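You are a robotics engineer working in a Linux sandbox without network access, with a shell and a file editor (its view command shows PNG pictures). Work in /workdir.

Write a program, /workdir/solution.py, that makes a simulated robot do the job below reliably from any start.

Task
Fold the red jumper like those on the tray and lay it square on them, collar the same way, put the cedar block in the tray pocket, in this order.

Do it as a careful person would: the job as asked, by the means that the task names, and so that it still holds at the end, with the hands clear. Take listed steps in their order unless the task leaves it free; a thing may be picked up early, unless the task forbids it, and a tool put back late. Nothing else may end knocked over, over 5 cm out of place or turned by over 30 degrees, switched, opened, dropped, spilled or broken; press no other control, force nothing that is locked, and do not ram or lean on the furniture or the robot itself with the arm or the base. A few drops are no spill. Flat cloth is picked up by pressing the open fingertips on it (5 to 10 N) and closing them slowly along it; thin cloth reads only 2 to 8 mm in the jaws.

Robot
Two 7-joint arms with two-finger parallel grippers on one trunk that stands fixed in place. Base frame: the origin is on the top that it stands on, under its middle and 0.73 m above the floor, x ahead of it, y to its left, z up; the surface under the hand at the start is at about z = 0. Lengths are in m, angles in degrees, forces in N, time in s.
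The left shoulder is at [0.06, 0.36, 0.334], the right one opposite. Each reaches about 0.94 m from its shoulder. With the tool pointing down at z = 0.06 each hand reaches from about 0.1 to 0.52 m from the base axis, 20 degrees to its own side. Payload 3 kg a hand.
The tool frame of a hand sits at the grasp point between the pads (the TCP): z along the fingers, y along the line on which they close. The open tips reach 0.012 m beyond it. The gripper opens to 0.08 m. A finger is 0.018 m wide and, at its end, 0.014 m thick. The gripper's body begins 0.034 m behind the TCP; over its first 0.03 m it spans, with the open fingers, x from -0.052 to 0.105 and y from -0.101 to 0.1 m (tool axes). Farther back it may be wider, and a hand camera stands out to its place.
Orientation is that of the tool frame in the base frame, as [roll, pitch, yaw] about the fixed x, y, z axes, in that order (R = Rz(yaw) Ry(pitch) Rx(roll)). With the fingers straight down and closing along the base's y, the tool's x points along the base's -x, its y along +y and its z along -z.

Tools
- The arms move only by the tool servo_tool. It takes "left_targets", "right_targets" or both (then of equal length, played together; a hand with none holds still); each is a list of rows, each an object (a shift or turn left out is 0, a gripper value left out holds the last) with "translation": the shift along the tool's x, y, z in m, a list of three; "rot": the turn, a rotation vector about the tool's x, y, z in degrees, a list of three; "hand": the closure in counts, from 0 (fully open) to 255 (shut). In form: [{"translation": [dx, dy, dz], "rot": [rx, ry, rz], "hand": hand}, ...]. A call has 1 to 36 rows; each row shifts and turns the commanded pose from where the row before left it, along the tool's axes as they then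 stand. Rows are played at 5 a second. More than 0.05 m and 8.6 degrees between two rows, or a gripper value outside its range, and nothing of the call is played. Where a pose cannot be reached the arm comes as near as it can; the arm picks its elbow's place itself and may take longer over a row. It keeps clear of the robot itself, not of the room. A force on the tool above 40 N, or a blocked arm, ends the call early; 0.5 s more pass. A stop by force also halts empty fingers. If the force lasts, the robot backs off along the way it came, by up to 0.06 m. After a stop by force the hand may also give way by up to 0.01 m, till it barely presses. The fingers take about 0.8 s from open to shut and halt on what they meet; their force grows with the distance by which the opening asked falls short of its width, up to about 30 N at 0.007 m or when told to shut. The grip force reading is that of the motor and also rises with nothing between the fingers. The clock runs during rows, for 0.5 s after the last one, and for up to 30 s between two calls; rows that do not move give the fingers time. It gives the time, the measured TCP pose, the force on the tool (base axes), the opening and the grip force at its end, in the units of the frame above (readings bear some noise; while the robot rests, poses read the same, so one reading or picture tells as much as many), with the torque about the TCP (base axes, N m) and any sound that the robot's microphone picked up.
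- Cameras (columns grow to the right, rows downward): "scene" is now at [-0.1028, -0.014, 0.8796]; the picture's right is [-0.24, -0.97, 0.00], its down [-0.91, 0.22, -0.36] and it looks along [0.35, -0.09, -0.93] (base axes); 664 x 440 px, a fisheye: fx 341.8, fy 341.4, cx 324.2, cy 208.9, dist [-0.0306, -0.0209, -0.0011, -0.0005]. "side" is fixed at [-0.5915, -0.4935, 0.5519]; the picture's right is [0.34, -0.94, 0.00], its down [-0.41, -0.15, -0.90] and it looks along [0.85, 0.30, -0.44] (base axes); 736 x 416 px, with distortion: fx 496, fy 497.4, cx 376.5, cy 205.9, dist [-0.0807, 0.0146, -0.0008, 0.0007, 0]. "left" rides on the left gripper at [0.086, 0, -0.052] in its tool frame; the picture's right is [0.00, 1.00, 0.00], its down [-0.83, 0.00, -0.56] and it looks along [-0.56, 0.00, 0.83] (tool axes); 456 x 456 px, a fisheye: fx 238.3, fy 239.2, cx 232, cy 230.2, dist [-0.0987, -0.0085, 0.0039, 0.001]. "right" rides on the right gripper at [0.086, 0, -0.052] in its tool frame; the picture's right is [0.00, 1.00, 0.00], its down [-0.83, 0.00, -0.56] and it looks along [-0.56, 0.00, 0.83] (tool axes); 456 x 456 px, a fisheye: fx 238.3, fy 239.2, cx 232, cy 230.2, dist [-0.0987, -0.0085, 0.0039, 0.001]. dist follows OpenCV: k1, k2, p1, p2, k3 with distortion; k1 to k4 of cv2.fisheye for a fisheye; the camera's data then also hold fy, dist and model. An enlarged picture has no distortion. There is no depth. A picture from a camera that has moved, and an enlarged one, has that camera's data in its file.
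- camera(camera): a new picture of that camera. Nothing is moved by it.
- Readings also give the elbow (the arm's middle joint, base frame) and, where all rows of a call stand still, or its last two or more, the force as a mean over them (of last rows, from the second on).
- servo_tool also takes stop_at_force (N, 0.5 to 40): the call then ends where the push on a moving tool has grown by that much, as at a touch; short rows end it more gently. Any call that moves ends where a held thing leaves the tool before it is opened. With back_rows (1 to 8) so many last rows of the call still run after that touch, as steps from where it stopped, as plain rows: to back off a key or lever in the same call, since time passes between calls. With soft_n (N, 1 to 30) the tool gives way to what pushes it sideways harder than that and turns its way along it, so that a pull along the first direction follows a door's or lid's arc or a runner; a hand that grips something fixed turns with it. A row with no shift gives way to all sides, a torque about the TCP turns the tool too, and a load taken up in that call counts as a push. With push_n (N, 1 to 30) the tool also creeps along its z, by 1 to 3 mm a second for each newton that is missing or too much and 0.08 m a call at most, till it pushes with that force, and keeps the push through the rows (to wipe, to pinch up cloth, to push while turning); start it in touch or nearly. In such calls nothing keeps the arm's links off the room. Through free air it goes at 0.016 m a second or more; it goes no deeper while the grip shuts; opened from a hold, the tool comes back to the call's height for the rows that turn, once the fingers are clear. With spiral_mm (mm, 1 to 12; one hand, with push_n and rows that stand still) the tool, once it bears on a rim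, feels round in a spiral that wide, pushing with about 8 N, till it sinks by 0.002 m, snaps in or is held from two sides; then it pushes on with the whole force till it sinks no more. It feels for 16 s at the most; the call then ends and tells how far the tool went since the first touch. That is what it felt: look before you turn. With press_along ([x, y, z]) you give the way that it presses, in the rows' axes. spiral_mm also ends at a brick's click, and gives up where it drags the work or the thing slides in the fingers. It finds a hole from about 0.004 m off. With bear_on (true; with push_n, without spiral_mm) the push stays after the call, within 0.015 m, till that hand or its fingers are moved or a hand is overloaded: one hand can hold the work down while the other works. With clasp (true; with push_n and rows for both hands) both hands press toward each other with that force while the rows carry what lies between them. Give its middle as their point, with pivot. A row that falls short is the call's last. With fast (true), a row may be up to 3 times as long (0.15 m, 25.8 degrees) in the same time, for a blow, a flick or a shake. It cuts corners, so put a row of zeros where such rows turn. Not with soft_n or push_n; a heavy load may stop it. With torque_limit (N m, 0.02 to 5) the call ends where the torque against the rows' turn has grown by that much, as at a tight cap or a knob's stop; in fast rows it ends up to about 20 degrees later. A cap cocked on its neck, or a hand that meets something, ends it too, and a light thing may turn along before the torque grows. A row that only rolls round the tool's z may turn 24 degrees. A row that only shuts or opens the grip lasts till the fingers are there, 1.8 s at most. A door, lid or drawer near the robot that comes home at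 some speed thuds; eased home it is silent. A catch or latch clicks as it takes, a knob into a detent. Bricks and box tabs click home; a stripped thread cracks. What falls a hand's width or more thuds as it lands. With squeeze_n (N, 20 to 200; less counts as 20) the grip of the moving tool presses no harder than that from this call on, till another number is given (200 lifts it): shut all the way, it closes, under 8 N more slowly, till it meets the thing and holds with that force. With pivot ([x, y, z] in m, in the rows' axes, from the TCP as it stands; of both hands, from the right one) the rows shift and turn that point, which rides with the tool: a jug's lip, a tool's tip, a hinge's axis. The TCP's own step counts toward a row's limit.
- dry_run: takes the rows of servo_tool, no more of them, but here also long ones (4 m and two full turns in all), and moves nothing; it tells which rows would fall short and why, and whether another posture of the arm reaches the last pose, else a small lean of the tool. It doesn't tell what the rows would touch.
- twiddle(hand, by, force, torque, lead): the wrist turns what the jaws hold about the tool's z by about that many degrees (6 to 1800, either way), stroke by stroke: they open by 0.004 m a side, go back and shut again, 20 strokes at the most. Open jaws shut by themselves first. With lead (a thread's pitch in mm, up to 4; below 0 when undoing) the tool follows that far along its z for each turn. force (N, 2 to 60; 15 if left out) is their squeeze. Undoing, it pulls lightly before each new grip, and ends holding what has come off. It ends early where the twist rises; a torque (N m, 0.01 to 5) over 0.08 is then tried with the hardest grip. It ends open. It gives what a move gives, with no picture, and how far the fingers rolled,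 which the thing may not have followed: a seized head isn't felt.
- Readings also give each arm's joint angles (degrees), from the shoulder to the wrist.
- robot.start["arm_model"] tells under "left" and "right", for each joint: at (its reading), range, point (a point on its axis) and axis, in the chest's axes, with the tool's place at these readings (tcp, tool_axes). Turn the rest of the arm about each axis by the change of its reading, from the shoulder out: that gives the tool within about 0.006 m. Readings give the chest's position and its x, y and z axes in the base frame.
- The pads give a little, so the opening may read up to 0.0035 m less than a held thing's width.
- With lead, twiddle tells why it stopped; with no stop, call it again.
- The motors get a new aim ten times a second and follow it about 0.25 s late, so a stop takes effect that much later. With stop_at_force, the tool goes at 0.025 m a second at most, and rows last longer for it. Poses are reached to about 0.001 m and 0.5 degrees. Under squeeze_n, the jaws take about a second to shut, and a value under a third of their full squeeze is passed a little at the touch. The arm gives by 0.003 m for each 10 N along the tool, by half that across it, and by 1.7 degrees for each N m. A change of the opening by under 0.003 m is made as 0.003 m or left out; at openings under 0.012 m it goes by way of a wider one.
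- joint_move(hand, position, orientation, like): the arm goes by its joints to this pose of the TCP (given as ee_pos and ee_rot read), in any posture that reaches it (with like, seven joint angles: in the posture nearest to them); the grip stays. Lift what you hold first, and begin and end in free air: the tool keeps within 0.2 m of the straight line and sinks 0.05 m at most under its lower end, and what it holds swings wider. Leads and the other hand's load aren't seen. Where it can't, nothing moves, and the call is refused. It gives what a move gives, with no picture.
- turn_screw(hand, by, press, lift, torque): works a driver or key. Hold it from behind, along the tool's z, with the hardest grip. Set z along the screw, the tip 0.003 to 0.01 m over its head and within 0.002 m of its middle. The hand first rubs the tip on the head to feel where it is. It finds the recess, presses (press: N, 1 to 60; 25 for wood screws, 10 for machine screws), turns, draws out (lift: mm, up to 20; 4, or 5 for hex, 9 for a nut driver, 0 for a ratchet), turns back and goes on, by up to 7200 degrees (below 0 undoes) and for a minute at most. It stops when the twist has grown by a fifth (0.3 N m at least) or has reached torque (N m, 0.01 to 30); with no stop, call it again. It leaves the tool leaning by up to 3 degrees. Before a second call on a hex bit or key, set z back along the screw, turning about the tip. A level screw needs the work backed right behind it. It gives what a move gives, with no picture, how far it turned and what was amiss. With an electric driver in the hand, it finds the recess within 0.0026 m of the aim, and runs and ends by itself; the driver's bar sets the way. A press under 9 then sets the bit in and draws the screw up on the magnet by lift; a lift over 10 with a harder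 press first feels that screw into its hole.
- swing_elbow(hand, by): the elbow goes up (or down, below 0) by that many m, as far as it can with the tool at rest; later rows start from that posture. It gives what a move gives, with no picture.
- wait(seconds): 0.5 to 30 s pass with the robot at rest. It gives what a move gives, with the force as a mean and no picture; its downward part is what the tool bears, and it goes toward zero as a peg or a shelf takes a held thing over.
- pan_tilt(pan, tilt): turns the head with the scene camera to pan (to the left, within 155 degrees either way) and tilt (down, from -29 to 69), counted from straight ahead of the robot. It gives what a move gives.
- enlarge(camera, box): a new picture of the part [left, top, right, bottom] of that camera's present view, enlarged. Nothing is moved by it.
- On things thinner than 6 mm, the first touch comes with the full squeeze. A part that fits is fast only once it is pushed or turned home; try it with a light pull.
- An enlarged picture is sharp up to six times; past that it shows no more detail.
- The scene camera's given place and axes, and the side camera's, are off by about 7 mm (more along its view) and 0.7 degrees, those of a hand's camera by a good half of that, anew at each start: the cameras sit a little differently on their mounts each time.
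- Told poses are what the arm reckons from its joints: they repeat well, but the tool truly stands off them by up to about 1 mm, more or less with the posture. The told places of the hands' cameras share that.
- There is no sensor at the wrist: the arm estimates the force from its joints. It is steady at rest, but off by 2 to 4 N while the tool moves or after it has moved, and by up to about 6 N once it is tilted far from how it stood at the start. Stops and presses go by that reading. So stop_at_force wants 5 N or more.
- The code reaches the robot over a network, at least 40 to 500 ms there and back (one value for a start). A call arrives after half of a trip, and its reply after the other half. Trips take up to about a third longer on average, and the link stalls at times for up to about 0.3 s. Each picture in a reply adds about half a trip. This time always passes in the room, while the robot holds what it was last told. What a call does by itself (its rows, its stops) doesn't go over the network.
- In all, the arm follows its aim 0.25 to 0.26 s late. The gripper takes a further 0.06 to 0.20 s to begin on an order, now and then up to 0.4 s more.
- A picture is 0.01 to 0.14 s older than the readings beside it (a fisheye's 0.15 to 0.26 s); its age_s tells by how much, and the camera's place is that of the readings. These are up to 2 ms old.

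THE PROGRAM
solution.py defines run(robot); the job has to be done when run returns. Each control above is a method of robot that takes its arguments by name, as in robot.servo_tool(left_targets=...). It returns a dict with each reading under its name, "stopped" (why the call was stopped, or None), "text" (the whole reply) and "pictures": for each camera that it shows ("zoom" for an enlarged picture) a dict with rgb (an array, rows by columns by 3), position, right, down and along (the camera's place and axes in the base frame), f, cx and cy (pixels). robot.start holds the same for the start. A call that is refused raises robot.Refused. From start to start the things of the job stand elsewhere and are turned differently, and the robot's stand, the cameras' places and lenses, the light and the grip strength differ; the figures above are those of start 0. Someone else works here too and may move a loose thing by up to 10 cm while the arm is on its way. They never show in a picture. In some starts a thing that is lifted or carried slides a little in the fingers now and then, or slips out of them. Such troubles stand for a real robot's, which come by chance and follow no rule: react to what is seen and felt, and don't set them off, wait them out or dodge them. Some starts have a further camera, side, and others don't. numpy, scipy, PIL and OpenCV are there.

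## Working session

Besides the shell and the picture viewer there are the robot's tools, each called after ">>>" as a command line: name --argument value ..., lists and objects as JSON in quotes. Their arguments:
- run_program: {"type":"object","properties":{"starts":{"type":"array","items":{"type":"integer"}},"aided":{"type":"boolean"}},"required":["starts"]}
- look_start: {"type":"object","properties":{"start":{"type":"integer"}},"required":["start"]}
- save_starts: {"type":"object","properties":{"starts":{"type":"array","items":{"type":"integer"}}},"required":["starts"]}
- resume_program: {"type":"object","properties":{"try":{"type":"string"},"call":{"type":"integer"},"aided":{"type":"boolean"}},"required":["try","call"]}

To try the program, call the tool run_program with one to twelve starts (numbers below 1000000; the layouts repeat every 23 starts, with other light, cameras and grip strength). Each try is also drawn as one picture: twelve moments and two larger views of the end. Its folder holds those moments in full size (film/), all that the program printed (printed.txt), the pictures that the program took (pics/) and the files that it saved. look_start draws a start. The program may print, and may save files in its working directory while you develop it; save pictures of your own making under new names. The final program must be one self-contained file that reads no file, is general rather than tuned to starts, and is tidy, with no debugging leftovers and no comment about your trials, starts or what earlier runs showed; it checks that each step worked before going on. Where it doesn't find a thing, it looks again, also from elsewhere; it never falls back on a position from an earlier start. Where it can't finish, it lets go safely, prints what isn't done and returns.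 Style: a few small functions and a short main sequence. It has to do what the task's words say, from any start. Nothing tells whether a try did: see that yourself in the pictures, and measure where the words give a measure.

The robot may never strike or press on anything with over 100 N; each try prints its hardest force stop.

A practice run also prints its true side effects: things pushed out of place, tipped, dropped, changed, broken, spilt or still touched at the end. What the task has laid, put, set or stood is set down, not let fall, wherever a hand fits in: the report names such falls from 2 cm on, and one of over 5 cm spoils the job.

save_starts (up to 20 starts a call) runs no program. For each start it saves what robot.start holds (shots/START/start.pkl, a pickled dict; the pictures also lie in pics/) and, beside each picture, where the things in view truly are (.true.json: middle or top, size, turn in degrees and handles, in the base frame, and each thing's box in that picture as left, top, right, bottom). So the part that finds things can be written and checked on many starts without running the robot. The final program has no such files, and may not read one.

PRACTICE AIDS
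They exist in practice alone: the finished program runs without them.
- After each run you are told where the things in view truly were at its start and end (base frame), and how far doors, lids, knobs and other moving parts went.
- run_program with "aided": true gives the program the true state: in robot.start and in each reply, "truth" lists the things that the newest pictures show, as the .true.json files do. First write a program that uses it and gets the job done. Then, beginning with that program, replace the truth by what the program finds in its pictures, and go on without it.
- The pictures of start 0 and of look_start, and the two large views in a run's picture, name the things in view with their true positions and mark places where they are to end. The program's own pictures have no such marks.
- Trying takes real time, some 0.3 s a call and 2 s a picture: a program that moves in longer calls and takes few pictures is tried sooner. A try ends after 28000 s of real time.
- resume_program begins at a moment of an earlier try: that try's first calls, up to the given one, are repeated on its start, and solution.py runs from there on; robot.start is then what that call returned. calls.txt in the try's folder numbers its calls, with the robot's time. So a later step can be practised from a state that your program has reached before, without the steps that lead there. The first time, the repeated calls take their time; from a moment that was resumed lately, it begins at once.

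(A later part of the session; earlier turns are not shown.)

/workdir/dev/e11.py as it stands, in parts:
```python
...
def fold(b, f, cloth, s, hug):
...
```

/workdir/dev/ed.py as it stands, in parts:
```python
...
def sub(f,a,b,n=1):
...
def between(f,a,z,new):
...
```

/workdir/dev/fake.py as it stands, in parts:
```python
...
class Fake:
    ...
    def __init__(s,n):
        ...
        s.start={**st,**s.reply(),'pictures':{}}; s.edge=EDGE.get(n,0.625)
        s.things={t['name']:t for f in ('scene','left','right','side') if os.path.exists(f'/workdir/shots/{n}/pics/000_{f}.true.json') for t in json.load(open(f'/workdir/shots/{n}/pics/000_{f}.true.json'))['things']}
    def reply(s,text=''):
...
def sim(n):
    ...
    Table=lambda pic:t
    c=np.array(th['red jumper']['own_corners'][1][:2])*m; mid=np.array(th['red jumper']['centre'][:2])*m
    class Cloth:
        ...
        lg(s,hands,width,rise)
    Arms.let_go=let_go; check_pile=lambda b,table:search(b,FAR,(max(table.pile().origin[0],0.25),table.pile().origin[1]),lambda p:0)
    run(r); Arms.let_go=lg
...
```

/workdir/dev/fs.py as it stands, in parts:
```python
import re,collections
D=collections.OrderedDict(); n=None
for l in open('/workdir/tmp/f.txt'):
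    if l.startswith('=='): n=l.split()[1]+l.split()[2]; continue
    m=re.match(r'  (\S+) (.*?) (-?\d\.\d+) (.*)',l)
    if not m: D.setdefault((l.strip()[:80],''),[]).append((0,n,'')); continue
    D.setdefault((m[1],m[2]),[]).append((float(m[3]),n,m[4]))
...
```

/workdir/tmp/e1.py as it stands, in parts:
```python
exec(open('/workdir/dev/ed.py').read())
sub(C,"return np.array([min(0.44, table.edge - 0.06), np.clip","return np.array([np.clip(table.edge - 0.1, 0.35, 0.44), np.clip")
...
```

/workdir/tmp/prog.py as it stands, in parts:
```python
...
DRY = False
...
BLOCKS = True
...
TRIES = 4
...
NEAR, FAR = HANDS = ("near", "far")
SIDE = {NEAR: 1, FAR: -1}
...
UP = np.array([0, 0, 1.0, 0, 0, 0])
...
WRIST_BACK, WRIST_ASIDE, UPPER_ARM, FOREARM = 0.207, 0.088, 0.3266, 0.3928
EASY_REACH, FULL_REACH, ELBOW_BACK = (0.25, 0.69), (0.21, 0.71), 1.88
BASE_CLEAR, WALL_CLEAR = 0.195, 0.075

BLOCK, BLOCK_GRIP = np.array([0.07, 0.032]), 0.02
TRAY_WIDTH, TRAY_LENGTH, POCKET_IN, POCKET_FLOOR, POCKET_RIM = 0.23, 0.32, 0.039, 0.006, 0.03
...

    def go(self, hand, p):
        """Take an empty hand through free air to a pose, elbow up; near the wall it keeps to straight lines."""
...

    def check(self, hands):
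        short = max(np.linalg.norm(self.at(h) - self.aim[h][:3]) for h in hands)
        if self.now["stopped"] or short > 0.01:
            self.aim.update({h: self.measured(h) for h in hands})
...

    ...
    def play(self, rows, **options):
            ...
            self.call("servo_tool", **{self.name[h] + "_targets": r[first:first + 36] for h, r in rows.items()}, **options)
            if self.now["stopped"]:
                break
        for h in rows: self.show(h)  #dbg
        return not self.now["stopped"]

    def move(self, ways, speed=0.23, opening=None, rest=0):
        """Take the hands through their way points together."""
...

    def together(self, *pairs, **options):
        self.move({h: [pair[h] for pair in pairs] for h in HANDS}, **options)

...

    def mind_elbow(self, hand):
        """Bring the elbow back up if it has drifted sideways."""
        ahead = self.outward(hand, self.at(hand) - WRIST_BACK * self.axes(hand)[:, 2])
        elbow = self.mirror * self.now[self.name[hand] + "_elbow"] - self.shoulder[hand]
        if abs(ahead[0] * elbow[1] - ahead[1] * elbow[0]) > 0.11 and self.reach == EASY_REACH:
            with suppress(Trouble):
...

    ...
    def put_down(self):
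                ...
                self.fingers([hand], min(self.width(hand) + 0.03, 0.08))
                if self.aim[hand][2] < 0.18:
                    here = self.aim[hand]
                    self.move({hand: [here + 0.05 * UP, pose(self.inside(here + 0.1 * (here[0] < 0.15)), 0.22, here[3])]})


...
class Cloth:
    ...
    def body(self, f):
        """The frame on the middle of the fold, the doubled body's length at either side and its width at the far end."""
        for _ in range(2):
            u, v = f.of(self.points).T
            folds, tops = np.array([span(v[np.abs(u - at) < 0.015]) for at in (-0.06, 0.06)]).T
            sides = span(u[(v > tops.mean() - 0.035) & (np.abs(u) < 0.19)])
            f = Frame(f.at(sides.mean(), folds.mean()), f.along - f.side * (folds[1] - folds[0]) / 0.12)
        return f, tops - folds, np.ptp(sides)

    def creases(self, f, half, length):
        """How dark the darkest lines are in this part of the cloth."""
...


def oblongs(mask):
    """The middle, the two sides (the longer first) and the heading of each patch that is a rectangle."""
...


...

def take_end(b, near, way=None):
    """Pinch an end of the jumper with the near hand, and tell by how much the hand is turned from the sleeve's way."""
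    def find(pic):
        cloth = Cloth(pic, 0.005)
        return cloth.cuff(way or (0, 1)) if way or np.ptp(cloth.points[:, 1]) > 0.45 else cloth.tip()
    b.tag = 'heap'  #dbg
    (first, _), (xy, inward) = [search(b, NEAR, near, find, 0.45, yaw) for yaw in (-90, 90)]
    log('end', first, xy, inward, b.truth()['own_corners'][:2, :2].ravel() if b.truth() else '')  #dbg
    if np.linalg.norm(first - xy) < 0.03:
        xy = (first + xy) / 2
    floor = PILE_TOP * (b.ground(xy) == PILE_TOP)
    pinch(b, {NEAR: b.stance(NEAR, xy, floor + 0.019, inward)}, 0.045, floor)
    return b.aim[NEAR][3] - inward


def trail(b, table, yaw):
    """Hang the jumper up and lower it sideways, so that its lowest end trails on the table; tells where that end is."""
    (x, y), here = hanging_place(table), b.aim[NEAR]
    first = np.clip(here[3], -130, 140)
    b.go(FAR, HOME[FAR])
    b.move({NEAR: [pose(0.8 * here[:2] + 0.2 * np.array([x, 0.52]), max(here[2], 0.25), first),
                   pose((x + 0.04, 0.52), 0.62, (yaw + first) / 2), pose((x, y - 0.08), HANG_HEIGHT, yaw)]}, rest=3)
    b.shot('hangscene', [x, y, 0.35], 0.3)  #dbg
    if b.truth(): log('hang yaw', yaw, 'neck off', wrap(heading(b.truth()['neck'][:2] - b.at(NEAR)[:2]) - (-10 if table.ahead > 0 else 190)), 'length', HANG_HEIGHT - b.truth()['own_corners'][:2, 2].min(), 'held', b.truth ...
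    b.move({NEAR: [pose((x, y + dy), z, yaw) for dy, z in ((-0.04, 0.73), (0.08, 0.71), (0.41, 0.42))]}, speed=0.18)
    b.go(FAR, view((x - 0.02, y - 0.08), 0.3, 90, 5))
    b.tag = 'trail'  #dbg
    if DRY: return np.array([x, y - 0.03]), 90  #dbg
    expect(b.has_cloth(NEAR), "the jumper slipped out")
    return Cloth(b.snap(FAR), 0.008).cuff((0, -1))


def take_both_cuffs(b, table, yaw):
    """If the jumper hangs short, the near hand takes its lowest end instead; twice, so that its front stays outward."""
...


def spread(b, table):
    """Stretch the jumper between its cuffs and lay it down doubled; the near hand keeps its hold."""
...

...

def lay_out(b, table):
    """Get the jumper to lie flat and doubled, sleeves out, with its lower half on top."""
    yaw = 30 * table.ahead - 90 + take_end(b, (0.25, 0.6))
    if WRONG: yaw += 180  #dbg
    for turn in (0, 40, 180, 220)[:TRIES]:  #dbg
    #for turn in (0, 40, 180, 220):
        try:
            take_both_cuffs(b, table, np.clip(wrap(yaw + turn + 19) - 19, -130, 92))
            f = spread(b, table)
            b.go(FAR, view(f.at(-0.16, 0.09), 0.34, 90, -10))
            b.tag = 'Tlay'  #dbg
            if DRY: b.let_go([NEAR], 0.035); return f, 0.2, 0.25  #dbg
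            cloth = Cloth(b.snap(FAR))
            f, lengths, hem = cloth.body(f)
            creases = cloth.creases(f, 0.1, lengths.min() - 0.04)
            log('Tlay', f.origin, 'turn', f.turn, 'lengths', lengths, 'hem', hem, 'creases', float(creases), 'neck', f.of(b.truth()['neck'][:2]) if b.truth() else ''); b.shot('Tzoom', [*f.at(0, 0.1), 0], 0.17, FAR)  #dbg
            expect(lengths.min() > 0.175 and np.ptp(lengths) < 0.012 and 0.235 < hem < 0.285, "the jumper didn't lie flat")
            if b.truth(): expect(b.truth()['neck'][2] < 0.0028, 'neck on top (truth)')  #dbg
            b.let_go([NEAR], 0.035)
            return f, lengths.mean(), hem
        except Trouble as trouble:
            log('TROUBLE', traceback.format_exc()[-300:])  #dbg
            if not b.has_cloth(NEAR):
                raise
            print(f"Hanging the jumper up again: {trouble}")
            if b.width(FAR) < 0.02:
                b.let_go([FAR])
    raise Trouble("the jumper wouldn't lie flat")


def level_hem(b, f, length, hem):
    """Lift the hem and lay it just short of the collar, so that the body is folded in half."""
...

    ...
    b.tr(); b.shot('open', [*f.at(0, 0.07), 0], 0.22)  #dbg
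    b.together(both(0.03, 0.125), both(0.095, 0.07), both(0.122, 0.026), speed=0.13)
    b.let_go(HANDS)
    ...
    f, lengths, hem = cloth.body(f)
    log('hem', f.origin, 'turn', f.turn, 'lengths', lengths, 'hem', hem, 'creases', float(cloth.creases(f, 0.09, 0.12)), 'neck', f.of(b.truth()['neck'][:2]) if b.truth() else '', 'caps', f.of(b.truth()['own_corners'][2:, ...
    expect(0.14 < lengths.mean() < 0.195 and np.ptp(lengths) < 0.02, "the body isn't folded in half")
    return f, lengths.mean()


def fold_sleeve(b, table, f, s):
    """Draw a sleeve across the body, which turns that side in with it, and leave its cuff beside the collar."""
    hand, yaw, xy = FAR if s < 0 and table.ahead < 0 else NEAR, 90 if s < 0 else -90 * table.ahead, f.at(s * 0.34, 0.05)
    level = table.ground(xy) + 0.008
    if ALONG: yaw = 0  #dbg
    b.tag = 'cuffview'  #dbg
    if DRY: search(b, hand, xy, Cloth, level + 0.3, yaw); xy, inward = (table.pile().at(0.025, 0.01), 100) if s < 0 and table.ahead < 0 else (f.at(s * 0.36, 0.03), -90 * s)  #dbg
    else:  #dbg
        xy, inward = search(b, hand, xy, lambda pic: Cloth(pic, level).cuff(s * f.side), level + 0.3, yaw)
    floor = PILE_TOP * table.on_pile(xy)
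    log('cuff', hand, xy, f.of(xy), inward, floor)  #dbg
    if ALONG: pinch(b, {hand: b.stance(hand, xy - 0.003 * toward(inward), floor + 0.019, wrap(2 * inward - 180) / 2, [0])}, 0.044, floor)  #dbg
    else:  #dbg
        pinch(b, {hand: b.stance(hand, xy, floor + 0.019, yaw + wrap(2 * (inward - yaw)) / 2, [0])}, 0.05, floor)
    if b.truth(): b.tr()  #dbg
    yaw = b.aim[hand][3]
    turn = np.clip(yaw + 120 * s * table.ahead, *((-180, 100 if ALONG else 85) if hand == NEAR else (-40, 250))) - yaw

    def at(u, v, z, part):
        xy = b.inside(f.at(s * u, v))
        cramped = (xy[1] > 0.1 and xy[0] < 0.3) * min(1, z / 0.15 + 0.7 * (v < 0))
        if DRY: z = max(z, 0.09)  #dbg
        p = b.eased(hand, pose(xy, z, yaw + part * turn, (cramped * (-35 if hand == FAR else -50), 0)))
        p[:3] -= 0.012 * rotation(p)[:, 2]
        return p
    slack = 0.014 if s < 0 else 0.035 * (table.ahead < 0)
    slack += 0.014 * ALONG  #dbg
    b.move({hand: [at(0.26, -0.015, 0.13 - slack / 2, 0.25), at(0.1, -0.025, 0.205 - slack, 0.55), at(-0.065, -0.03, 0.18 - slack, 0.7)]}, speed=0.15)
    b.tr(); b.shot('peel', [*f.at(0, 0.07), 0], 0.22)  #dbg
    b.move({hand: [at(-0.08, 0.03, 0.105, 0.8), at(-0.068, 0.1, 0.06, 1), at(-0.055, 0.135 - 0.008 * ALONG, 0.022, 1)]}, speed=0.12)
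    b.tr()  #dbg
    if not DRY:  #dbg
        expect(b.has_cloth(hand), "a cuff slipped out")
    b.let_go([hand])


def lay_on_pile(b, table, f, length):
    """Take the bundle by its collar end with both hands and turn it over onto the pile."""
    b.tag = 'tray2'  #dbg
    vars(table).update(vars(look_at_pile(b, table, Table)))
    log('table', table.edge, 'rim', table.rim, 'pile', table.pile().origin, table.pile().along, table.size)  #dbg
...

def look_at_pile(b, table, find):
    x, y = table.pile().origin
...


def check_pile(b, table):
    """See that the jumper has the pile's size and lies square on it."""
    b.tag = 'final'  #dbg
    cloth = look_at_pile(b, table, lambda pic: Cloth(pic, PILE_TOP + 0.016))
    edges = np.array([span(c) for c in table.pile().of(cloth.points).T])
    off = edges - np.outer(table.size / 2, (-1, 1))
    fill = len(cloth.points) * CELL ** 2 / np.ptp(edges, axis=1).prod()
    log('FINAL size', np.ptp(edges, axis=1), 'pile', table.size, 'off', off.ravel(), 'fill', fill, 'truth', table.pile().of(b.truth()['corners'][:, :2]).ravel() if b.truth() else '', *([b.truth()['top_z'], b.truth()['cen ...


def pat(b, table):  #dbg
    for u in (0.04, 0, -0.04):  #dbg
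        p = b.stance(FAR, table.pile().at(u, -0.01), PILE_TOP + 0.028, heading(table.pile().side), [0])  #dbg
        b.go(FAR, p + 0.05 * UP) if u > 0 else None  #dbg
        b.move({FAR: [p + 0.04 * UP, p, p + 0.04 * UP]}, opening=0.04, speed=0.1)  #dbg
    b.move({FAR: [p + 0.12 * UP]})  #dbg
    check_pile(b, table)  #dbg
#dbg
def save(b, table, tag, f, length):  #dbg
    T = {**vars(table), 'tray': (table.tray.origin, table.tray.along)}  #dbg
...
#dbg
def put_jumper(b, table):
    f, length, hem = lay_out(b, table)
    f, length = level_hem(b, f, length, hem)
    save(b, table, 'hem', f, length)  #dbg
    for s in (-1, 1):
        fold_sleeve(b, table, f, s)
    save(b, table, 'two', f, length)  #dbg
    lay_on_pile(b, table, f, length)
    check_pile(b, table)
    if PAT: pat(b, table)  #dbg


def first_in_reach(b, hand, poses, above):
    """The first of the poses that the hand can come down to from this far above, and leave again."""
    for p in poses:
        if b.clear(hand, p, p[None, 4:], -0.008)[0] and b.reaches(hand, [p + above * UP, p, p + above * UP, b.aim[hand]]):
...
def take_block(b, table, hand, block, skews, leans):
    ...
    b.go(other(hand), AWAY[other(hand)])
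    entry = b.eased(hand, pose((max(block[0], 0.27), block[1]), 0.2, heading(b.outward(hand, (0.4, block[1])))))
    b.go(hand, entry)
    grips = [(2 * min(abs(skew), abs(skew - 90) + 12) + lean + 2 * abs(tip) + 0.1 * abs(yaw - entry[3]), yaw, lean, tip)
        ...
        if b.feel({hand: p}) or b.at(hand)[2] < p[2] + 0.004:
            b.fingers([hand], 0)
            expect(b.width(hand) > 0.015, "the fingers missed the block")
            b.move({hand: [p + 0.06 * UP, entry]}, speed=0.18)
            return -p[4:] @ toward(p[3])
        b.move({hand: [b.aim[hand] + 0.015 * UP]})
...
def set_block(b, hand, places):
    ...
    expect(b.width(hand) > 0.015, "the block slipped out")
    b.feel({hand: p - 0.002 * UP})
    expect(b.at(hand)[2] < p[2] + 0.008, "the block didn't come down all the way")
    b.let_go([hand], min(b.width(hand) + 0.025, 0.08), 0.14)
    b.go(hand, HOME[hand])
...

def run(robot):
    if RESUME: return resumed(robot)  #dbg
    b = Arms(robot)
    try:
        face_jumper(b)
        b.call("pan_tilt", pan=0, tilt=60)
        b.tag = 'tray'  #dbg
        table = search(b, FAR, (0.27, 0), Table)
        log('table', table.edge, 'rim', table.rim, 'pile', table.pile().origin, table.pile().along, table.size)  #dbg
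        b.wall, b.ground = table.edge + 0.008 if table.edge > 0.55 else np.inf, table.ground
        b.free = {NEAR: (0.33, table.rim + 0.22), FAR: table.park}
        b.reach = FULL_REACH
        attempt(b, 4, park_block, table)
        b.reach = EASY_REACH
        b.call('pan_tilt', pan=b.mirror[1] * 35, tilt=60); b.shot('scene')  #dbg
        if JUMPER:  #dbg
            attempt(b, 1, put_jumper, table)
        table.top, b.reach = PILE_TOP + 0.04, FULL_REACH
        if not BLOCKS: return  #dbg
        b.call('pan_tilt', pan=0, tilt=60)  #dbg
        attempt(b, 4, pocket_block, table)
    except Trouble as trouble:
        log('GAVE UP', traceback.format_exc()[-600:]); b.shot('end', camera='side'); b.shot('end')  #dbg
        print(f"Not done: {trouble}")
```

View /workdir/tmp/m.png

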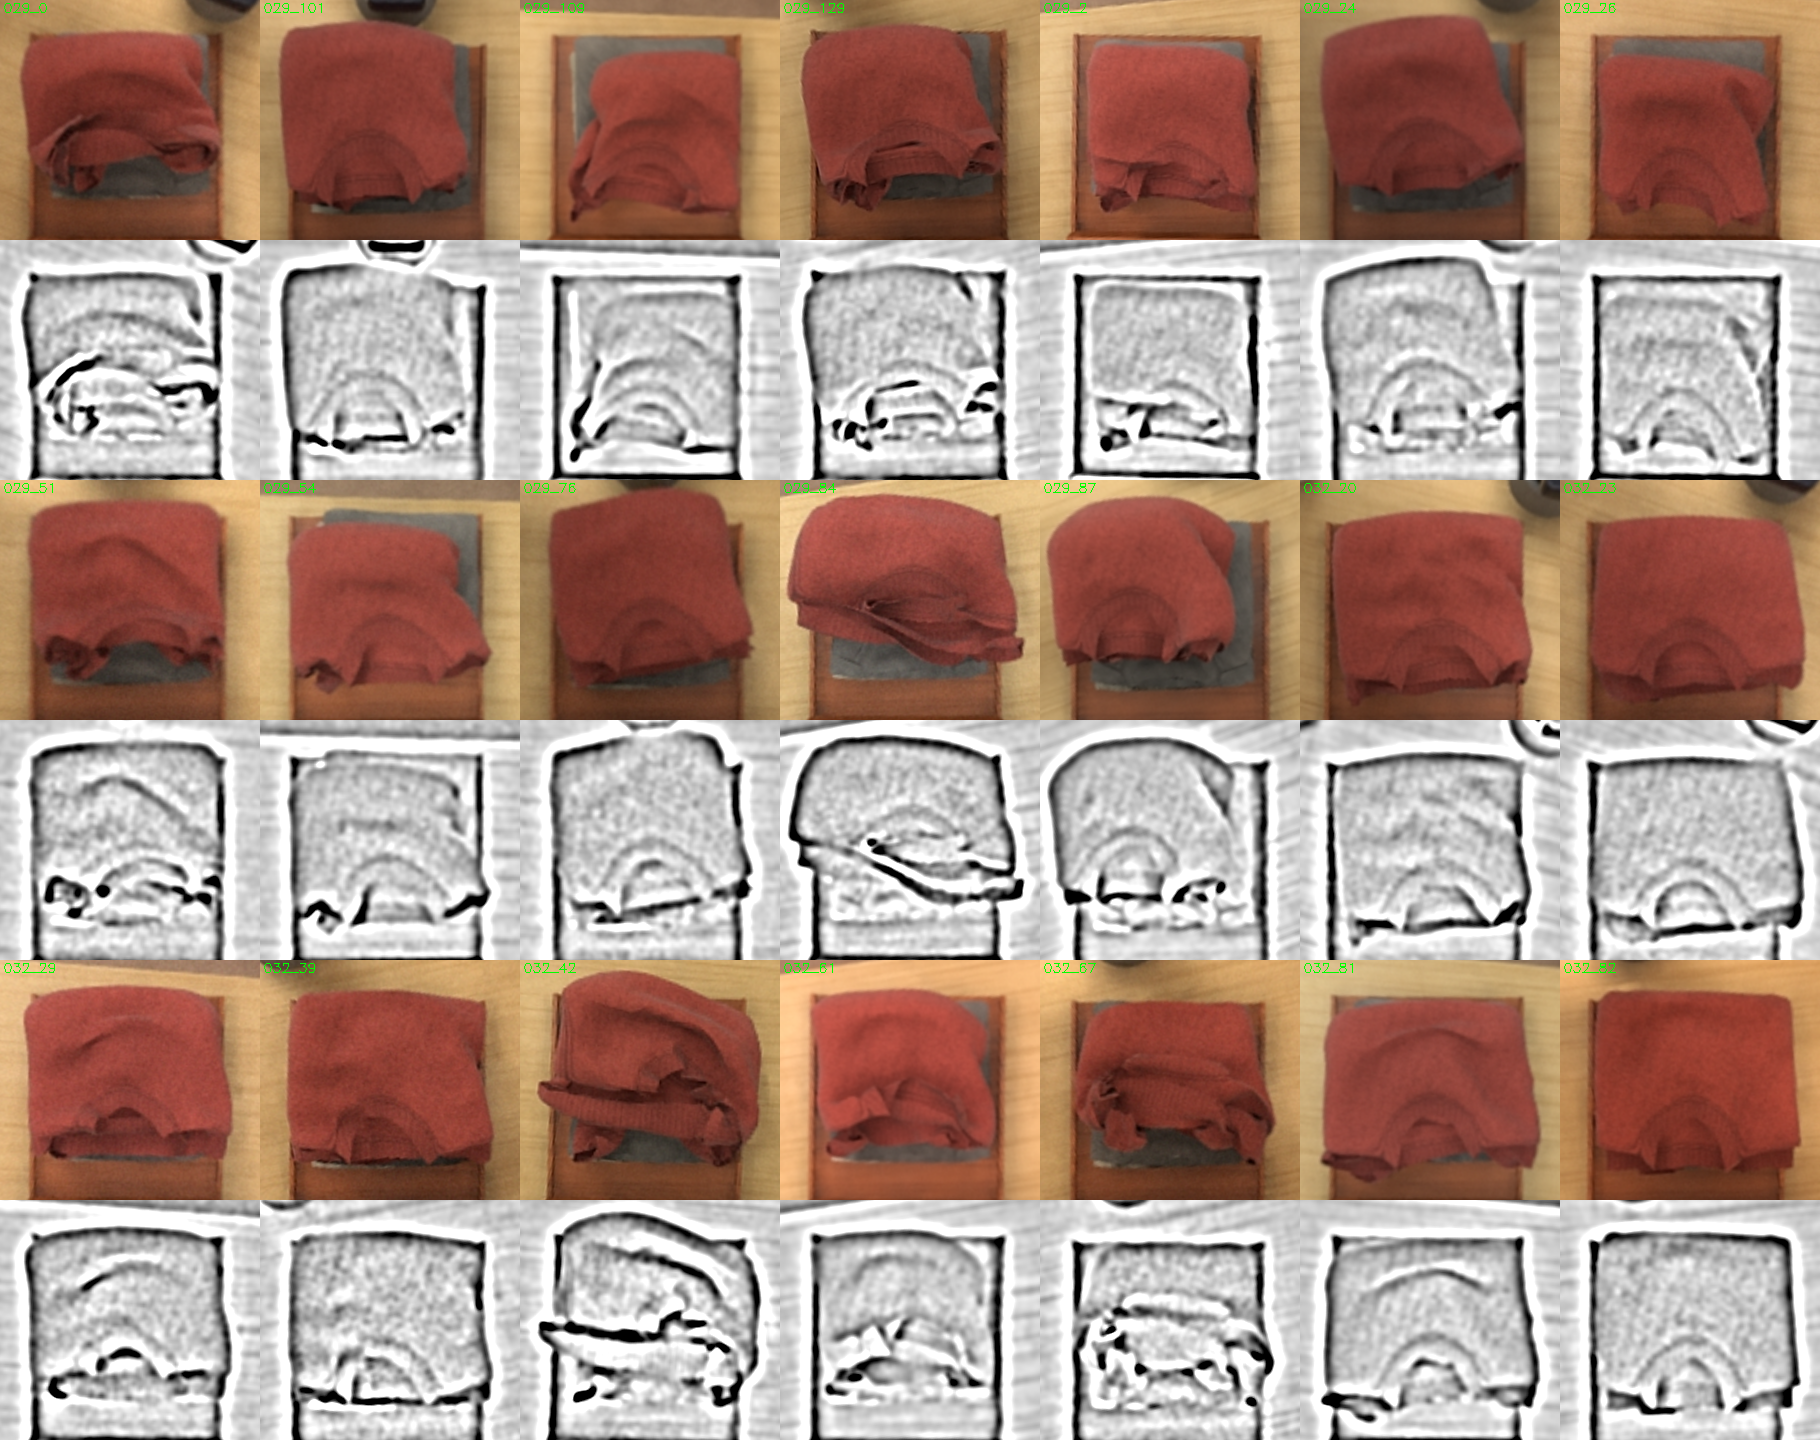

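```bash
cd /workdir; cat dev/ed.py; cat > dev/e13.py <<'E'
exec(open('/workdir/dev/ed.py').read())
sub(A,'EASY_REACH, FULL_REACH, ELBOW_BACK = (0.25, 0.69)','EASY_REACH, FULL_REACH, ELBOW_BACK = (0.257, 0.69)')
sub(A,'np.array([0.07, 0.032]), 0.02','np.array([0.07, 0.032]), 0.018')
sub(A,'''    def go(self, hand, p):''','''    def above(self, hand, xy):
        """An easy pose high above this place, or as near to that as the robot's body and the wall allow."""
        xy = np.clip(xy[0], 0.27, self.wall - 0.17), xy[1]
        return self.eased(hand, pose(xy, 0.2, heading(self.outward(hand, (0.4, xy[1])))))

    def go(self, hand, p):''')
sub(A,'''    def check(self, hands):
        short = max(np.linalg.norm(self.at(h) - self.aim[h][:3]) for h in hands)
''','''    def short(self, hands):
        return max(np.linalg.norm(self.at(h) - self.aim[h][:3]) for h in hands)

    def check(self, hands):
        short = self.short(hands)
''')
sub(A,'''            if self.now["stopped"]:
                break
''','''            if self.now["stopped"] or "out of reach" in self.now["text"]:
                break
''')
between(A,'    def move(self, ways','    def together','''    def move(self, ways, speed=0.23, opening=None, rest=0, retries=2):
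        """Take the hands through their way points together; arms that get stuck raise their elbows and go on."""
        steps = self.path(ways, speed)
        rows = {h: self.rows(h, s + s[-1:] * rest) for h, s in steps.items()}
        for h in ways:
            self.aim[h] = steps[h][-1]
            if opening is not None:
                rows[h][0]["hand"] = counts(opening)
        if self.play(rows) and retries and self.short(ways) > 0.02:
            done = np.argmin(sum(np.linalg.norm(np.array(s)[:-1, :3] - self.at(h), axis=1) for h, s in steps.items()))
            log('STUCK', done, len(rows[h]))  #dbg
            for h in ways:
                self.mind_elbow(h, 0)
            return self.move({h: s[done + 1:] for h, s in steps.items()}, speed, retries=retries - 1)
        self.check(ways)
        for h in ways:
            self.mind_elbow(h, 0.11)

''')
sub(A,'def mind_elbow(self, hand):\n        """Bring the elbow back up if it has drifted sideways."""','def mind_elbow(self, hand, drift):\n        """Bring the elbow back up if it has drifted this far sideways."""')
sub(A,'elbow[0]) > 0.11 and','elbow[0]) > drift and')
sub(A,'''                if self.aim[hand][2] < 0.18:
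                    here = self.aim[hand]
                    self.move({hand: [here + 0.05 * UP, pose(self.inside(here + 0.1 * (here[0] < 0.15)), 0.22, here[3])]})
''','''                here, apart = self.aim[hand], max(0.3 - np.linalg.norm(self.at(NEAR) - self.at(FAR)), 0)
                if here[2] < 0.18:
                    self.move({hand: [here + 0.05 * UP, self.above(hand, here[:2] + (0, SIDE[hand] * apart))]})
''')
between(B,'    def creases(self','def oblongs','''    def lines(self, f, origin=(0, 0)):
        """How much darker than its surroundings each cell is, and its u and v."""
        return cv2.GaussianBlur(self.light, (0, 0), 3) - cv2.GaussianBlur(self.light, (0, 0), 0.7), *np.moveaxis(f.of(GRID) - origin, -1, 0)

    def shoulders_show(self, f):
        """Whether the sloping lines of the shoulders show on the doubled body."""
        dark, u, v = self.lines(f)
        rows = ((v + 0.45 * np.abs(u)) / CELL).astype(int)
        contrast = [np.ptp(ndimage.mean(dark, rows * (np.abs(u - at) < 0.028), range(71, 94))) for at in (-0.085, 0.085)]
        log('shoulders', np.array(contrast))  #dbg
        return sum(contrast) > 0.09


''')
between(C,'def take_end(','def trail(','''def take_end(b, near, way=None):
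    """Pinch an end of the jumper with the near hand, and tell by how much the hand is turned from the sleeve's way."""
    def find(pic):
        cloth = Cloth(pic, b.ground(near) + 0.005)
        return cloth.cuff(way or (0, 1)) if way or np.ptp(cloth.points[:, 1]) > 0.45 else cloth.tip()
    b.tag = 'heap'  #dbg
    (first, _), (xy, inward) = [search(b, NEAR, (max(near[0], 0.25), near[1]), find, 0.45, yaw) for yaw in (-90, 90)]
    log('end', first, xy, inward, b.truth()['own_corners'][:2, :2].ravel() if b.truth() else '')  #dbg
    if np.linalg.norm(first - xy) < 0.03:
        xy = (first + xy) / 2
    floor = PILE_TOP * (b.ground(xy) == PILE_TOP)
    pinch(b, {NEAR: b.stance(NEAR, xy, floor + 0.019, inward)}, 0.045, floor)
    return b.aim[NEAR][3] - inward


def pick_up(b, table):
    """Take the jumper by a cuff if one sticks out, else by the near corner of its fold."""
    b.tag = 'where'  #dbg
    points = search(b, NEAR, (0.3, 0.4), Cloth, 0.45).points
    middle = points.mean(0)
    log('where', middle, np.ptp(points, axis=0))  #dbg
    if middle[1] > 0.5:
        return take_end(b, np.array([0.25, 0.6]))
    return take_end(b, middle, (table.ahead * (-0.6 if table.on_pile(middle) else 0.6), 1))


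''')
sub(C,'max(here[2], 0.25), first)','np.clip(here[2] + 0.23, 0.25, 0.45), first)')
between(C,'def take_both_cuffs(','def spread(','''def take_both_cuffs(b, table, yaw, swap):
    """If the jumper hangs short, the near hand takes its lowest end instead; an odd number of times swaps the cuffs."""
    x, y = hanging_place(table)
    for changes in range(5):
        xy, inward = trail(b, table, yaw)
        log('cuff', xy, 'beyond', xy[1] - y, inward)  #dbg
        if xy[1] < y + 0.1 and changes % 2 == swap:
            return pinch(b, {FAR: b.stance(FAR, xy, 0.019, inward, [0])}, 0.05)
        b.move({NEAR: [pose((x, y), 0.7, yaw), pose((x - 0.1, y + 0.48), 0.05, yaw)]}, speed=0.2)
        b.let_go([NEAR])
        take_end(b, np.array([x - 0.03, y + 0.2]), (0, -1))
    raise Trouble("no cuff was found")


''')
sub(C,'''    expect(b.has_cloth(NEAR), "the jumper slipped out")
    return Cloth(b.snap(FAR), 0.008).cuff((0, -1))
''','''    expect(b.has_cloth(NEAR), "the jumper slipped out")
    with suppress(Trouble):
        return Cloth(b.snap(FAR), 0.008).cuff((0, -1))
    return b.at(NEAR)[:2], 90
''')
between(C,'def lay_out(','def level_hem(','''def lay_out(b, table):
    """Get the jumper to lie flat and doubled, sleeves out, with its lower half on top."""
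    yaw, swap = 30 * table.ahead - 90 + pick_up(b, table), False
    for turn in (0, 40, 0, -40):
        try:
            take_both_cuffs(b, table, np.clip(wrap(yaw + turn + 19) - 19, -130, 92), swap)
            swap = False
            f = spread(b, table)
            b.go(FAR, view(f.at(-0.16, 0.09), 0.34, 90, -10))
            b.tag = 'Tlay'  #dbg
            if DRY: b.let_go([NEAR], 0.035); return f, 0.2, 0.25  #dbg
            cloth = Cloth(b.snap(FAR))
            f, lengths, hem = cloth.body(f)
            log('Tlay', f.origin, 'turn', f.turn, 'lengths', lengths, 'hem', hem, 'neck', *([f.of(b.truth()['neck'][:2]), b.truth()['neck'][2], 'cuff', b.truth()['own_corners'][:2, 1].argmax()] if b.truth() else '')); b.shot('Tzoom', [*f.at(0, 0.1), 0], 0.17, FAR)  #dbg
            expect(0.175 < lengths.mean() < 0.222 and np.ptp(lengths) < 0.012 and 0.235 < hem < 0.285, "it didn't lie flat")
            swap = cloth.shoulders_show(f)
            expect(not swap, "its collar lay on top")
            b.let_go([NEAR], 0.035)
            return f, lengths.mean(), hem
        except Trouble as trouble:
            log('TROUBLE', traceback.format_exc()[-300:])  #dbg
            if not b.has_cloth(NEAR):
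                raise
            print(f"Hanging the jumper up again: {trouble}")
            if b.width(FAR) < 0.02:
                b.let_go([FAR])
    raise Trouble("the jumper wouldn't lie flat")


''')
sub(C,"both(0.03, 0.125), both(0.095, 0.07), both(0.122, 0.026)","both(0.025, 0.125), both(0.088, 0.07), both(0.115, 0.026)")
sub(C,"""'creases', float(cloth.creases(f, 0.09, 0.12)), ""","")
sub(C,"expect(0.14 < lengths.mean() < 0.195","expect(0.16 < lengths.mean() < 0.2")
between(C,'def fold_sleeve(','def look_at_pile(','''def fold_sleeve(b, table, f, s):
    """Draw a sleeve across the body, which turns that side in with it, and leave its cuff beside the collar."""
    hand, xy = FAR if s < 0 and table.ahead < 0 else NEAR, f.at(s * 0.34, 0.05)
    level = table.ground(xy) + 0.008
    b.tag = 'cuffview'  #dbg
    if DRY: search(b, hand, xy, Cloth, level + 0.3, 0); xy, inward = (table.pile().at(0.025, 0.01), 100) if s < 0 and table.ahead < 0 else (f.at(s * 0.36, 0.03), -90 * s)  #dbg
    else:  #dbg
      \\xy, inward = search(b, hand, xy, lambda pic: Cloth(pic, level).cuff(s * f.side), level + 0.3, 0)
    floor = PILE_TOP * table.on_pile(xy)
    log('cuff', hand, xy, f.of(xy), inward, floor)  #dbg
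    pinch(b, {hand: b.stance(hand, xy - 0.003 * toward(inward), floor + 0.019, wrap(2 * inward - 180) / 2, [0])}, 0.044, floor)
    if b.truth(): b.tr()  #dbg
    yaw = b.aim[hand][3]
    turn = np.clip(yaw + 120 * s * table.ahead, *((-180, 100) if hand == NEAR else (-40, 250))) - yaw

    def at(u, v, z, part):
        xy = b.inside(f.at(s * u, v))
        cramped = (xy[1] > 0.1 and xy[0] < 0.3) * min(1, z / 0.15 + 0.7 * (v < 0))
        if DRY: z = max(z, 0.09)  #dbg
        p = b.eased(hand, pose(xy, z, yaw + part * turn, (cramped * (-35 if hand == FAR else -50), 0)))
        p[:3] -= 0.012 * rotation(p)[:, 2]
        return p
    slack = 0.008 if s < 0 else 0.007 - 0.012 * table.ahead
    b.move({hand: [at(0.26, -0.015, 0.13 - slack / 2, 0.25), at(0.1, -0.025, 0.205 - slack, 0.55), at(-0.065, -0.03, 0.18 - slack, 0.7)]}, speed=0.15)
    b.tr(); b.shot('peel', [*f.at(0, 0.07), 0], 0.22)  #dbg
    b.move({hand: [at(-0.08, 0.03, 0.105, 0.8), at(-0.068, 0.1, 0.06, 1), at(-0.055, 0.13, 0.022, 1)]}, speed=0.12)
    b.tr()  #dbg
    if not DRY:  #dbg
      \\expect(b.has_cloth(hand), "a cuff slipped out")
    b.let_go([hand])


def measure_bundle(b, f, length):
    """The frame on the middle of the folded jumper's fold, and its length from there to the collar."""
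    b.tag = 'two'  #dbg
    cloth = search(b, NEAR, f.at(0, 0.09), lambda pic: Cloth(pic, 0.012))
    if DRY: return f, 0.175  #dbg
    u, v = f.of(cloth.points).T
    sides = span(u[(v > 0.07) & (v < 0.12)])
    top = min(np.mean([span(v[np.abs(u - at) < 0.015])[1] for at in (-0.06, 0.06)]), length + 0.008)
    log('package', top, sides, np.ptp(sides), 'ends', span(u[v < 0.04]), span(u[v > 0.12]), 'v', span(v), 'height', b.truth()['top_z'] if b.truth() else '')  #dbg
    expect(0.16 < np.ptp(sides) < 0.218 and top > 0.16, "the folded jumper hasn't the pile's size")
    return Frame(f.at(sides.mean(), 0), f.along), top


def lay_on_pile(b, table, f, length):
    """Take the bundle by its collar end with both hands and turn it over onto the pile."""
    bite = 0.055 if table.ahead > 0 else 0.064
    free = length - 0.068
    pinch(b, {h: b.eased(h, pose(f.at(0.066 * SIDE[h], free + bite / 2), 0.028, heading(f.side) - 180 * (h == NEAR),
                                 (13 - 10 * SIDE[h]) * f.side - (4.5 - 1.5 * table.ahead) * f.along)) for h in (FAR, NEAR)},
          bite, rows=10, steps=3, force=9)
    tips = np.array([f.of((b.at(h) + 0.012 * b.axes(h)[:, 2])[:2]) for h in HANDS])
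    aside, half = tips[:, 0].mean(), np.ptp(tips[:, 0]) / 2 + 0.004
    log('tips', tips.ravel(), 'aside', aside, 'half', half)  #dbg
    b.together(*[pair(b, f.at(0, free + v), z, half, f.side, (-12, 10)) for v, z in ((0.005, 0.1), (-0.035, 0.2), (-0.015, 0.27))], speed=0.13)
    b.tr(); b.shot('carry', camera='side')  #dbg
    pile, skew = table.pile(), 0.009 + 0.004 * table.ahead

    def at(v, z, lean, u=0):
        xy = pile.at(aside + u, v)
        return pair(b, xy, PILE_TOP + z, half, pile.side, -pile.along * max(lean, min((0.22 - xy[0]) * 400, 45)) * (table.ahead > 0))
    start, end = -0.108 + 0.01 * table.ahead, free - length / 2 + 0.012
    b.together(at(0.04 * table.ahead - 0.04, 0.21, 15), at(start, free + 0.04, 25, skew), speed=0.15, rest=2)
    b.tr(); b.shot('over', camera='side')  #dbg
    b.together(at(start, free + 0.012, 25, skew), at(start + 0.04, free + 0.002, 25, skew), at(end - 0.025, 0.07, 25), at(end, 0.043, 25), speed=0.1)
    b.tr(); b.shot('down', camera='side')  #dbg
    b.fingers(HANDS, 0.045)
    b.together(at(end + 0.01, 0.052, 20), at(end + 0.07, 0.05, 10), at(end + 0.08, 0.14, 10), speed=0.1)
    b.move({h: [pose((0.36, pile.origin[1] + 0.2 * SIDE[h]), 0.26, -70 * SIDE[h])] for h in HANDS})
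    if b.truth(): check_pile(b, table, False)  #dbg


def pat(b, table):
    """Press the jumper flat on the pile, at its shoulders and between them."""
    pile = table.pile()
    spots = [b.stance(FAR, pile.at(u, v), PILE_TOP + 0.028, heading(pile.side), [0]) for u, v in ((0.055, 0.025), (0, -0.015), (-0.055, 0.025))]
    b.go(NEAR, HOME[NEAR])
    b.go(FAR, spots[0] + 0.06 * UP)
    b.move({FAR: [p + z * UP for p in spots for z in (0.04, 0, 0.04)] + [spots[-1] + 0.12 * UP]}, opening=0.055, speed=0.1)


''')
between(C,'def check_pile(','def save(','''def check_pile(b, table):
    """See that the jumper lies smooth and square on the pile, in its size, with the collar on top."""
    b.tag = 'final'  #dbg
    cloth, pile = look_at_pile(b, table, lambda pic: Cloth(pic, PILE_TOP + 0.016)), table.pile()
    edges = np.array([span(c) for c in pile.of(cloth.points).T])
    size, off = np.ptp(edges, axis=1), edges - np.outer(table.size / 2, (-1, 1))
    dark, u, v = cloth.lines(pile, (edges[0].mean(), edges[1, 1]))
    inner = ndimage.binary_erosion(cloth.mask, iterations=5)
    log('FINAL size', size, 'pile', table.size, 'off', off.ravel(), 'fill', len(cloth.points) * CELL ** 2 / size.prod(), 'neck', float(np.percentile(dark[inner & (np.abs(u) < 0.03) & (v > -0.065)], 95)), 'shoulders', float(np.percentile(dark[inner & (np.abs(u) > 0.05) & (np.abs(v + 0.06) < 0.025)], 95)), 'truth', pile.of(b.truth()['corners'][:, :2]).ravel() if b.truth() else '', *([b.truth()['top_z'], b.truth()['centre'][2]] if b.truth() else [])); b.shot('finalzoom', [*table.pile().origin, 0.07], 0.14, FAR); b.shot('end', camera='side')  #dbg
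    if not judge: return  #dbg
    expect(np.abs(off).max() < 0.024 and np.abs(size - table.size).max() < 0.028, "the jumper's edges are off those of the pile")
    expect(len(cloth.points) * CELL ** 2 > 0.88 * size.prod(), "the jumper isn't square")
    expect(np.percentile(dark[inner & (np.abs(u) > 0.05) & (np.abs(v + 0.06) < 0.025)], 95) < 0.063, "the jumper is crumpled")
    expect(np.percentile(dark[inner & (np.abs(u) < 0.03) & (v > -0.065)], 95) > 0.028, "the collar doesn't show")


''')
sub(C,'def check_pile(b, table):','def check_pile(b, table, judge=True):')
between(C,'def save(','def first_in_reach','''def put_jumper(b, table):
    f, length, hem = lay_out(b, table)
    if getattr(b, 'redo', 0): return  #dbg
    f, length = level_hem(b, f, length, hem)
    for s in (-1, 1):
        fold_sleeve(b, table, f, s)
    b.tag = 'tray2'  #dbg
    vars(table).update(vars(look_at_pile(b, table, Table)))
    log('table', table.edge, 'rim', table.rim, 'pile', table.pile().origin, table.pile().along, table.size)  #dbg
    lay_on_pile(b, table, *measure_bundle(b, f, length))
    pat(b, table)
    check_pile(b, table)


''')
sub(C,'''    entry = b.eased(hand, pose((max(block[0], 0.27), block[1]), 0.2, heading(b.outward(hand, (0.4, block[1])))))
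''','''    entry = b.above(hand, block)
''')
sub(C,'''            b.fingers([hand], 0)
            expect(b.width(hand) > 0.015, "the fingers missed the block")
            b.move({hand: [p + 0.06 * UP, entry]}, speed=0.18)
''','''            b.fingers([hand], 0)
            b.move({hand: [p + 0.06 * UP, entry]}, speed=0.18)
            expect(b.width(hand) > 0.015, "the fingers missed the block")
''')
sub(C,'''    b.feel({hand: p - 0.002 * UP})
    expect(b.at(hand)[2] < p[2] + 0.008, "the block didn't come down all the way")
''','''    for _ in range(2):
        if b.at(hand)[2] > p[2] + 0.015:
            b.feel({hand: p - 0.002 * UP})
    expect(b.at(hand)[2] < p[2] + 0.018, "the block didn't come down all the way")
''')
between(C,'def run(robot):','@@END@@','') if 0 else None
s=open(C).read(); s=s[:s.index('def run(robot):')]+'''def run(robot):
    b = Arms(robot)
    try:
        face_jumper(b)
        b.call("pan_tilt", pan=0, tilt=60)
        b.tag = 'tray'  #dbg
        table = search(b, FAR, (0.27, 0), Table)
        log('table', table.edge, 'rim', table.rim, 'pile', table.pile().origin, table.pile().along, table.size)  #dbg
        b.wall, b.ground = table.edge + 0.008 if table.edge > 0.55 else np.inf, table.ground
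        b.free = {NEAR: (0.33, table.rim + 0.22), FAR: table.park}
        b.reach = FULL_REACH
        attempt(b, 6, park_block, table)
        b.reach = EASY_REACH
        b.call('pan_tilt', pan=b.mirror[1] * 35, tilt=60); b.shot('scene')  #dbg
        try:
            attempt(b, TRIES, put_jumper, table)
        except Trouble as trouble:
            print(f"Not done: the jumper doesn't lie neatly on the pile ({trouble})")
        if REDO: b.redo = 1; log('REDO'); attempt(b, 1, put_jumper, table); return  #dbg
        table.top, b.reach = PILE_TOP + 0.04, FULL_REACH
        if not BLOCKS: return  #dbg
        b.call('pan_tilt', pan=0, tilt=60)  #dbg
        attempt(b, 6, pocket_block, table)
    except Trouble as trouble:
        log('GAVE UP', traceback.format_exc()[-600:]); b.shot('end', camera='side'); b.shot('end')  #dbg
        print(f"Not done: {trouble}")
'''
open(C,'w').write(s)
E
python3 dev/e13.py; sed -i "s/flags=dict(.*); flags.update/flags=dict(DRY='False',BLOCKS='True',VAR='K%2',REDO='False',TRIES='3'); flags.update/" fin/make.py; python3 fin/make.py tmp
cat > dev/t8.py <<'E'
import os,glob,re,pickle,sys
os.chdir('/workdir/tmp'); exec(open('/workdir/tmp/prog.py').read())
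out=[]
def log(*a): out.append((a[1].sum().round(3),a[1].round(3),t['neck'][2]>0.003,p[14:-9]))
for p in sorted(sum([glob.glob(f'/workdir/runs/{r}*/*_Tlay.pkl') for r in sys.argv[1].split(',')],[])):
    pic=pickle.load(open(p,'rb')); s=int(p.split('start')[1].split('/')[0]); ahead=-1 if s%23 in (2,3,6,8,12,15,17,19) else 1
    t=pic['truth']; c=Cloth(pic); f=Frame((t['own_corners'][:2,0].mean(),t['own_corners'][:2,1].mean()),(-ahead,0))
    f,L,hem=c.body(f); c.shoulders_show(f)
for o in sorted(out,key=lambda o:o[0])[-14:]: print(*o)
E
python3 dev/t8.py 028,029,032
```

```text
A,B,C='/workdir/fin/a_arms.py','/workdir/fin/b_see.py','/workdir/fin/c_job.py'
def sub(f,a,b,n=1):
    s=open(f).read(); assert s.count(a)==n,(f,a,s.count(a)); open(f,'w').write(s.replace(a,b))
def between(f,a,z,new):
    s=open(f).read(); i=s.index(a); j=s.index(z,i) if z else len(s); open(f,'w').write(s[:i]+new+s[j:])
986 lines
0.058 [0.028 0.03 ] False 029_start24/079
0.06 [0.03 0.03] False 028_start16/067
0.06 [0.033 0.027] False 029_start129/059
0.064 [0.018 0.046] False 028_start51/074
0.067 [0.028 0.039] False 032_start33/063
0.07 [0.034 0.036] False 032_start39/060
0.075 [0.022 0.053] False 028_start0/080
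0.079 [0.015 0.064] False 028_start60/067
0.144 [0.092 0.053] True 028_start24/159
0.145 [0.088 0.057] True 028_start24/060
0.154 [0.09  0.064] True 028_start24/110
0.165 [0.081 0.084] True 028_start24/134
0.171 [0.096 0.075] True 028_start24/184
0.179 [0.113 0.066] True 028_start24/085
```

```bash
cd /workdir; python3 - <<'E'
exec(open('/workdir/dev/ed.py').read())
sub(B,'sum(contrast) > 0.09','sum(contrast) > 0.11')
sub(C,'lengths.mean() < 0.222','lengths.mean() < 0.23')
import json,os
for n in range(23):
    th={t['name']:t for f in ('scene','left','right','side') if os.path.exists(f'/workdir/shots/{n}/pics/000_{f}.true.json') for t in json.load(open(f'/workdir/shots/{n}/pics/000_{f}.true.json'))['things']}
    print(n,th['red jumper']['centre'][:2],end='; ')
E
sed -i 's/check_pile=lambda b,table:search/check_pile=lambda b,table,j=0:search/' dev/fake.py
export OMP_NUM_THREADS=1; python3 fin/make.py tmp DRY=True; time python3 dev/fake.py all > tmp/f.txt 2>&1; python3 dev/fs.py | cut -c1-220
```

```text
0 [0.144, -0.689]; 1 [0.163, -0.692]; 2 [0.268, 0.689]; 3 [0.287, 0.67]; 4 [0.197, -0.608]; 5 [0.126, -0.657]; 6 [0.278, 0.681]; 7 [0.14, -0.67]; 8 [0.258, 0.582]; 9 [0.181, -0.647]; 10 [0.112, -0.597]; 11 [0.148, -0.609]; 12 [0.232, 0.577]; 13 [0.056, -0.617]; 14 [0.149, -0.587]; 15 [0.232, 0.616]; 16 [0.064, -0.64]; 17 [0.273, 0.594]; 18 [0.098, -0.665]; 19 [0.216, 0.577]; 20 [0.176, -0.58]; 21 [0.085, -0.594]; 22 [0.143, -0.652]; 986 lines
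Not done: the right hand can't get there with the block  0  | 19B
lay_on_pile:795/pinch:567 arms palm-w7 -0.007 [[0.35, 0.21, 0.27], [0.32, 0.13, 0.12]] | 8B 12B 15B 17B 19B 3B 6B 2B 0A 10A 11A 13A 14A 1A 20A 21A 22A 7A 9A 18A 4A 5A
lay_on_pile:809 SWING near 0.0 [[0.09, -0.0, 0.2], [0.13, -0.13, 0.2]] | 0A
lay_on_pile:814 SWING far 0.0 [[0.18, -0.06, 0.2], [0.17, -0.19, 0.2]] | 8B
lay_on_pile:814 SWING near 0.0 [[0.19, -0.01, 0.2], [0.21, -0.14, 0.2]] | 15B
lay_on_pile:815 SWING near 0.0 [[0.36, 0.12, 0.26], [0.36, -0.28, 0.26]] | 12B 13A 14A 17B 19B 21A 22A 2B 3B 5A 6B 7A 8B 9A
face_jumper:948/search:553 SWING far 0.0 [[0.4, 0.45, 0.29], [0.4, -0.28, 0.24]] | 13A
face_jumper:948/search:553 near backwall -0.013 [[0.34, 0.4, 0.3], [0.48, 0.09, 0.32]] | 19B
face_jumper:948/search:555 near backwall -0.013 [[0.34, 0.4, 0.3], [0.4, -0.28, 0.24]] | 19B
real	0m49.178s
user	1m26.255s
sys	0m0.352s
```

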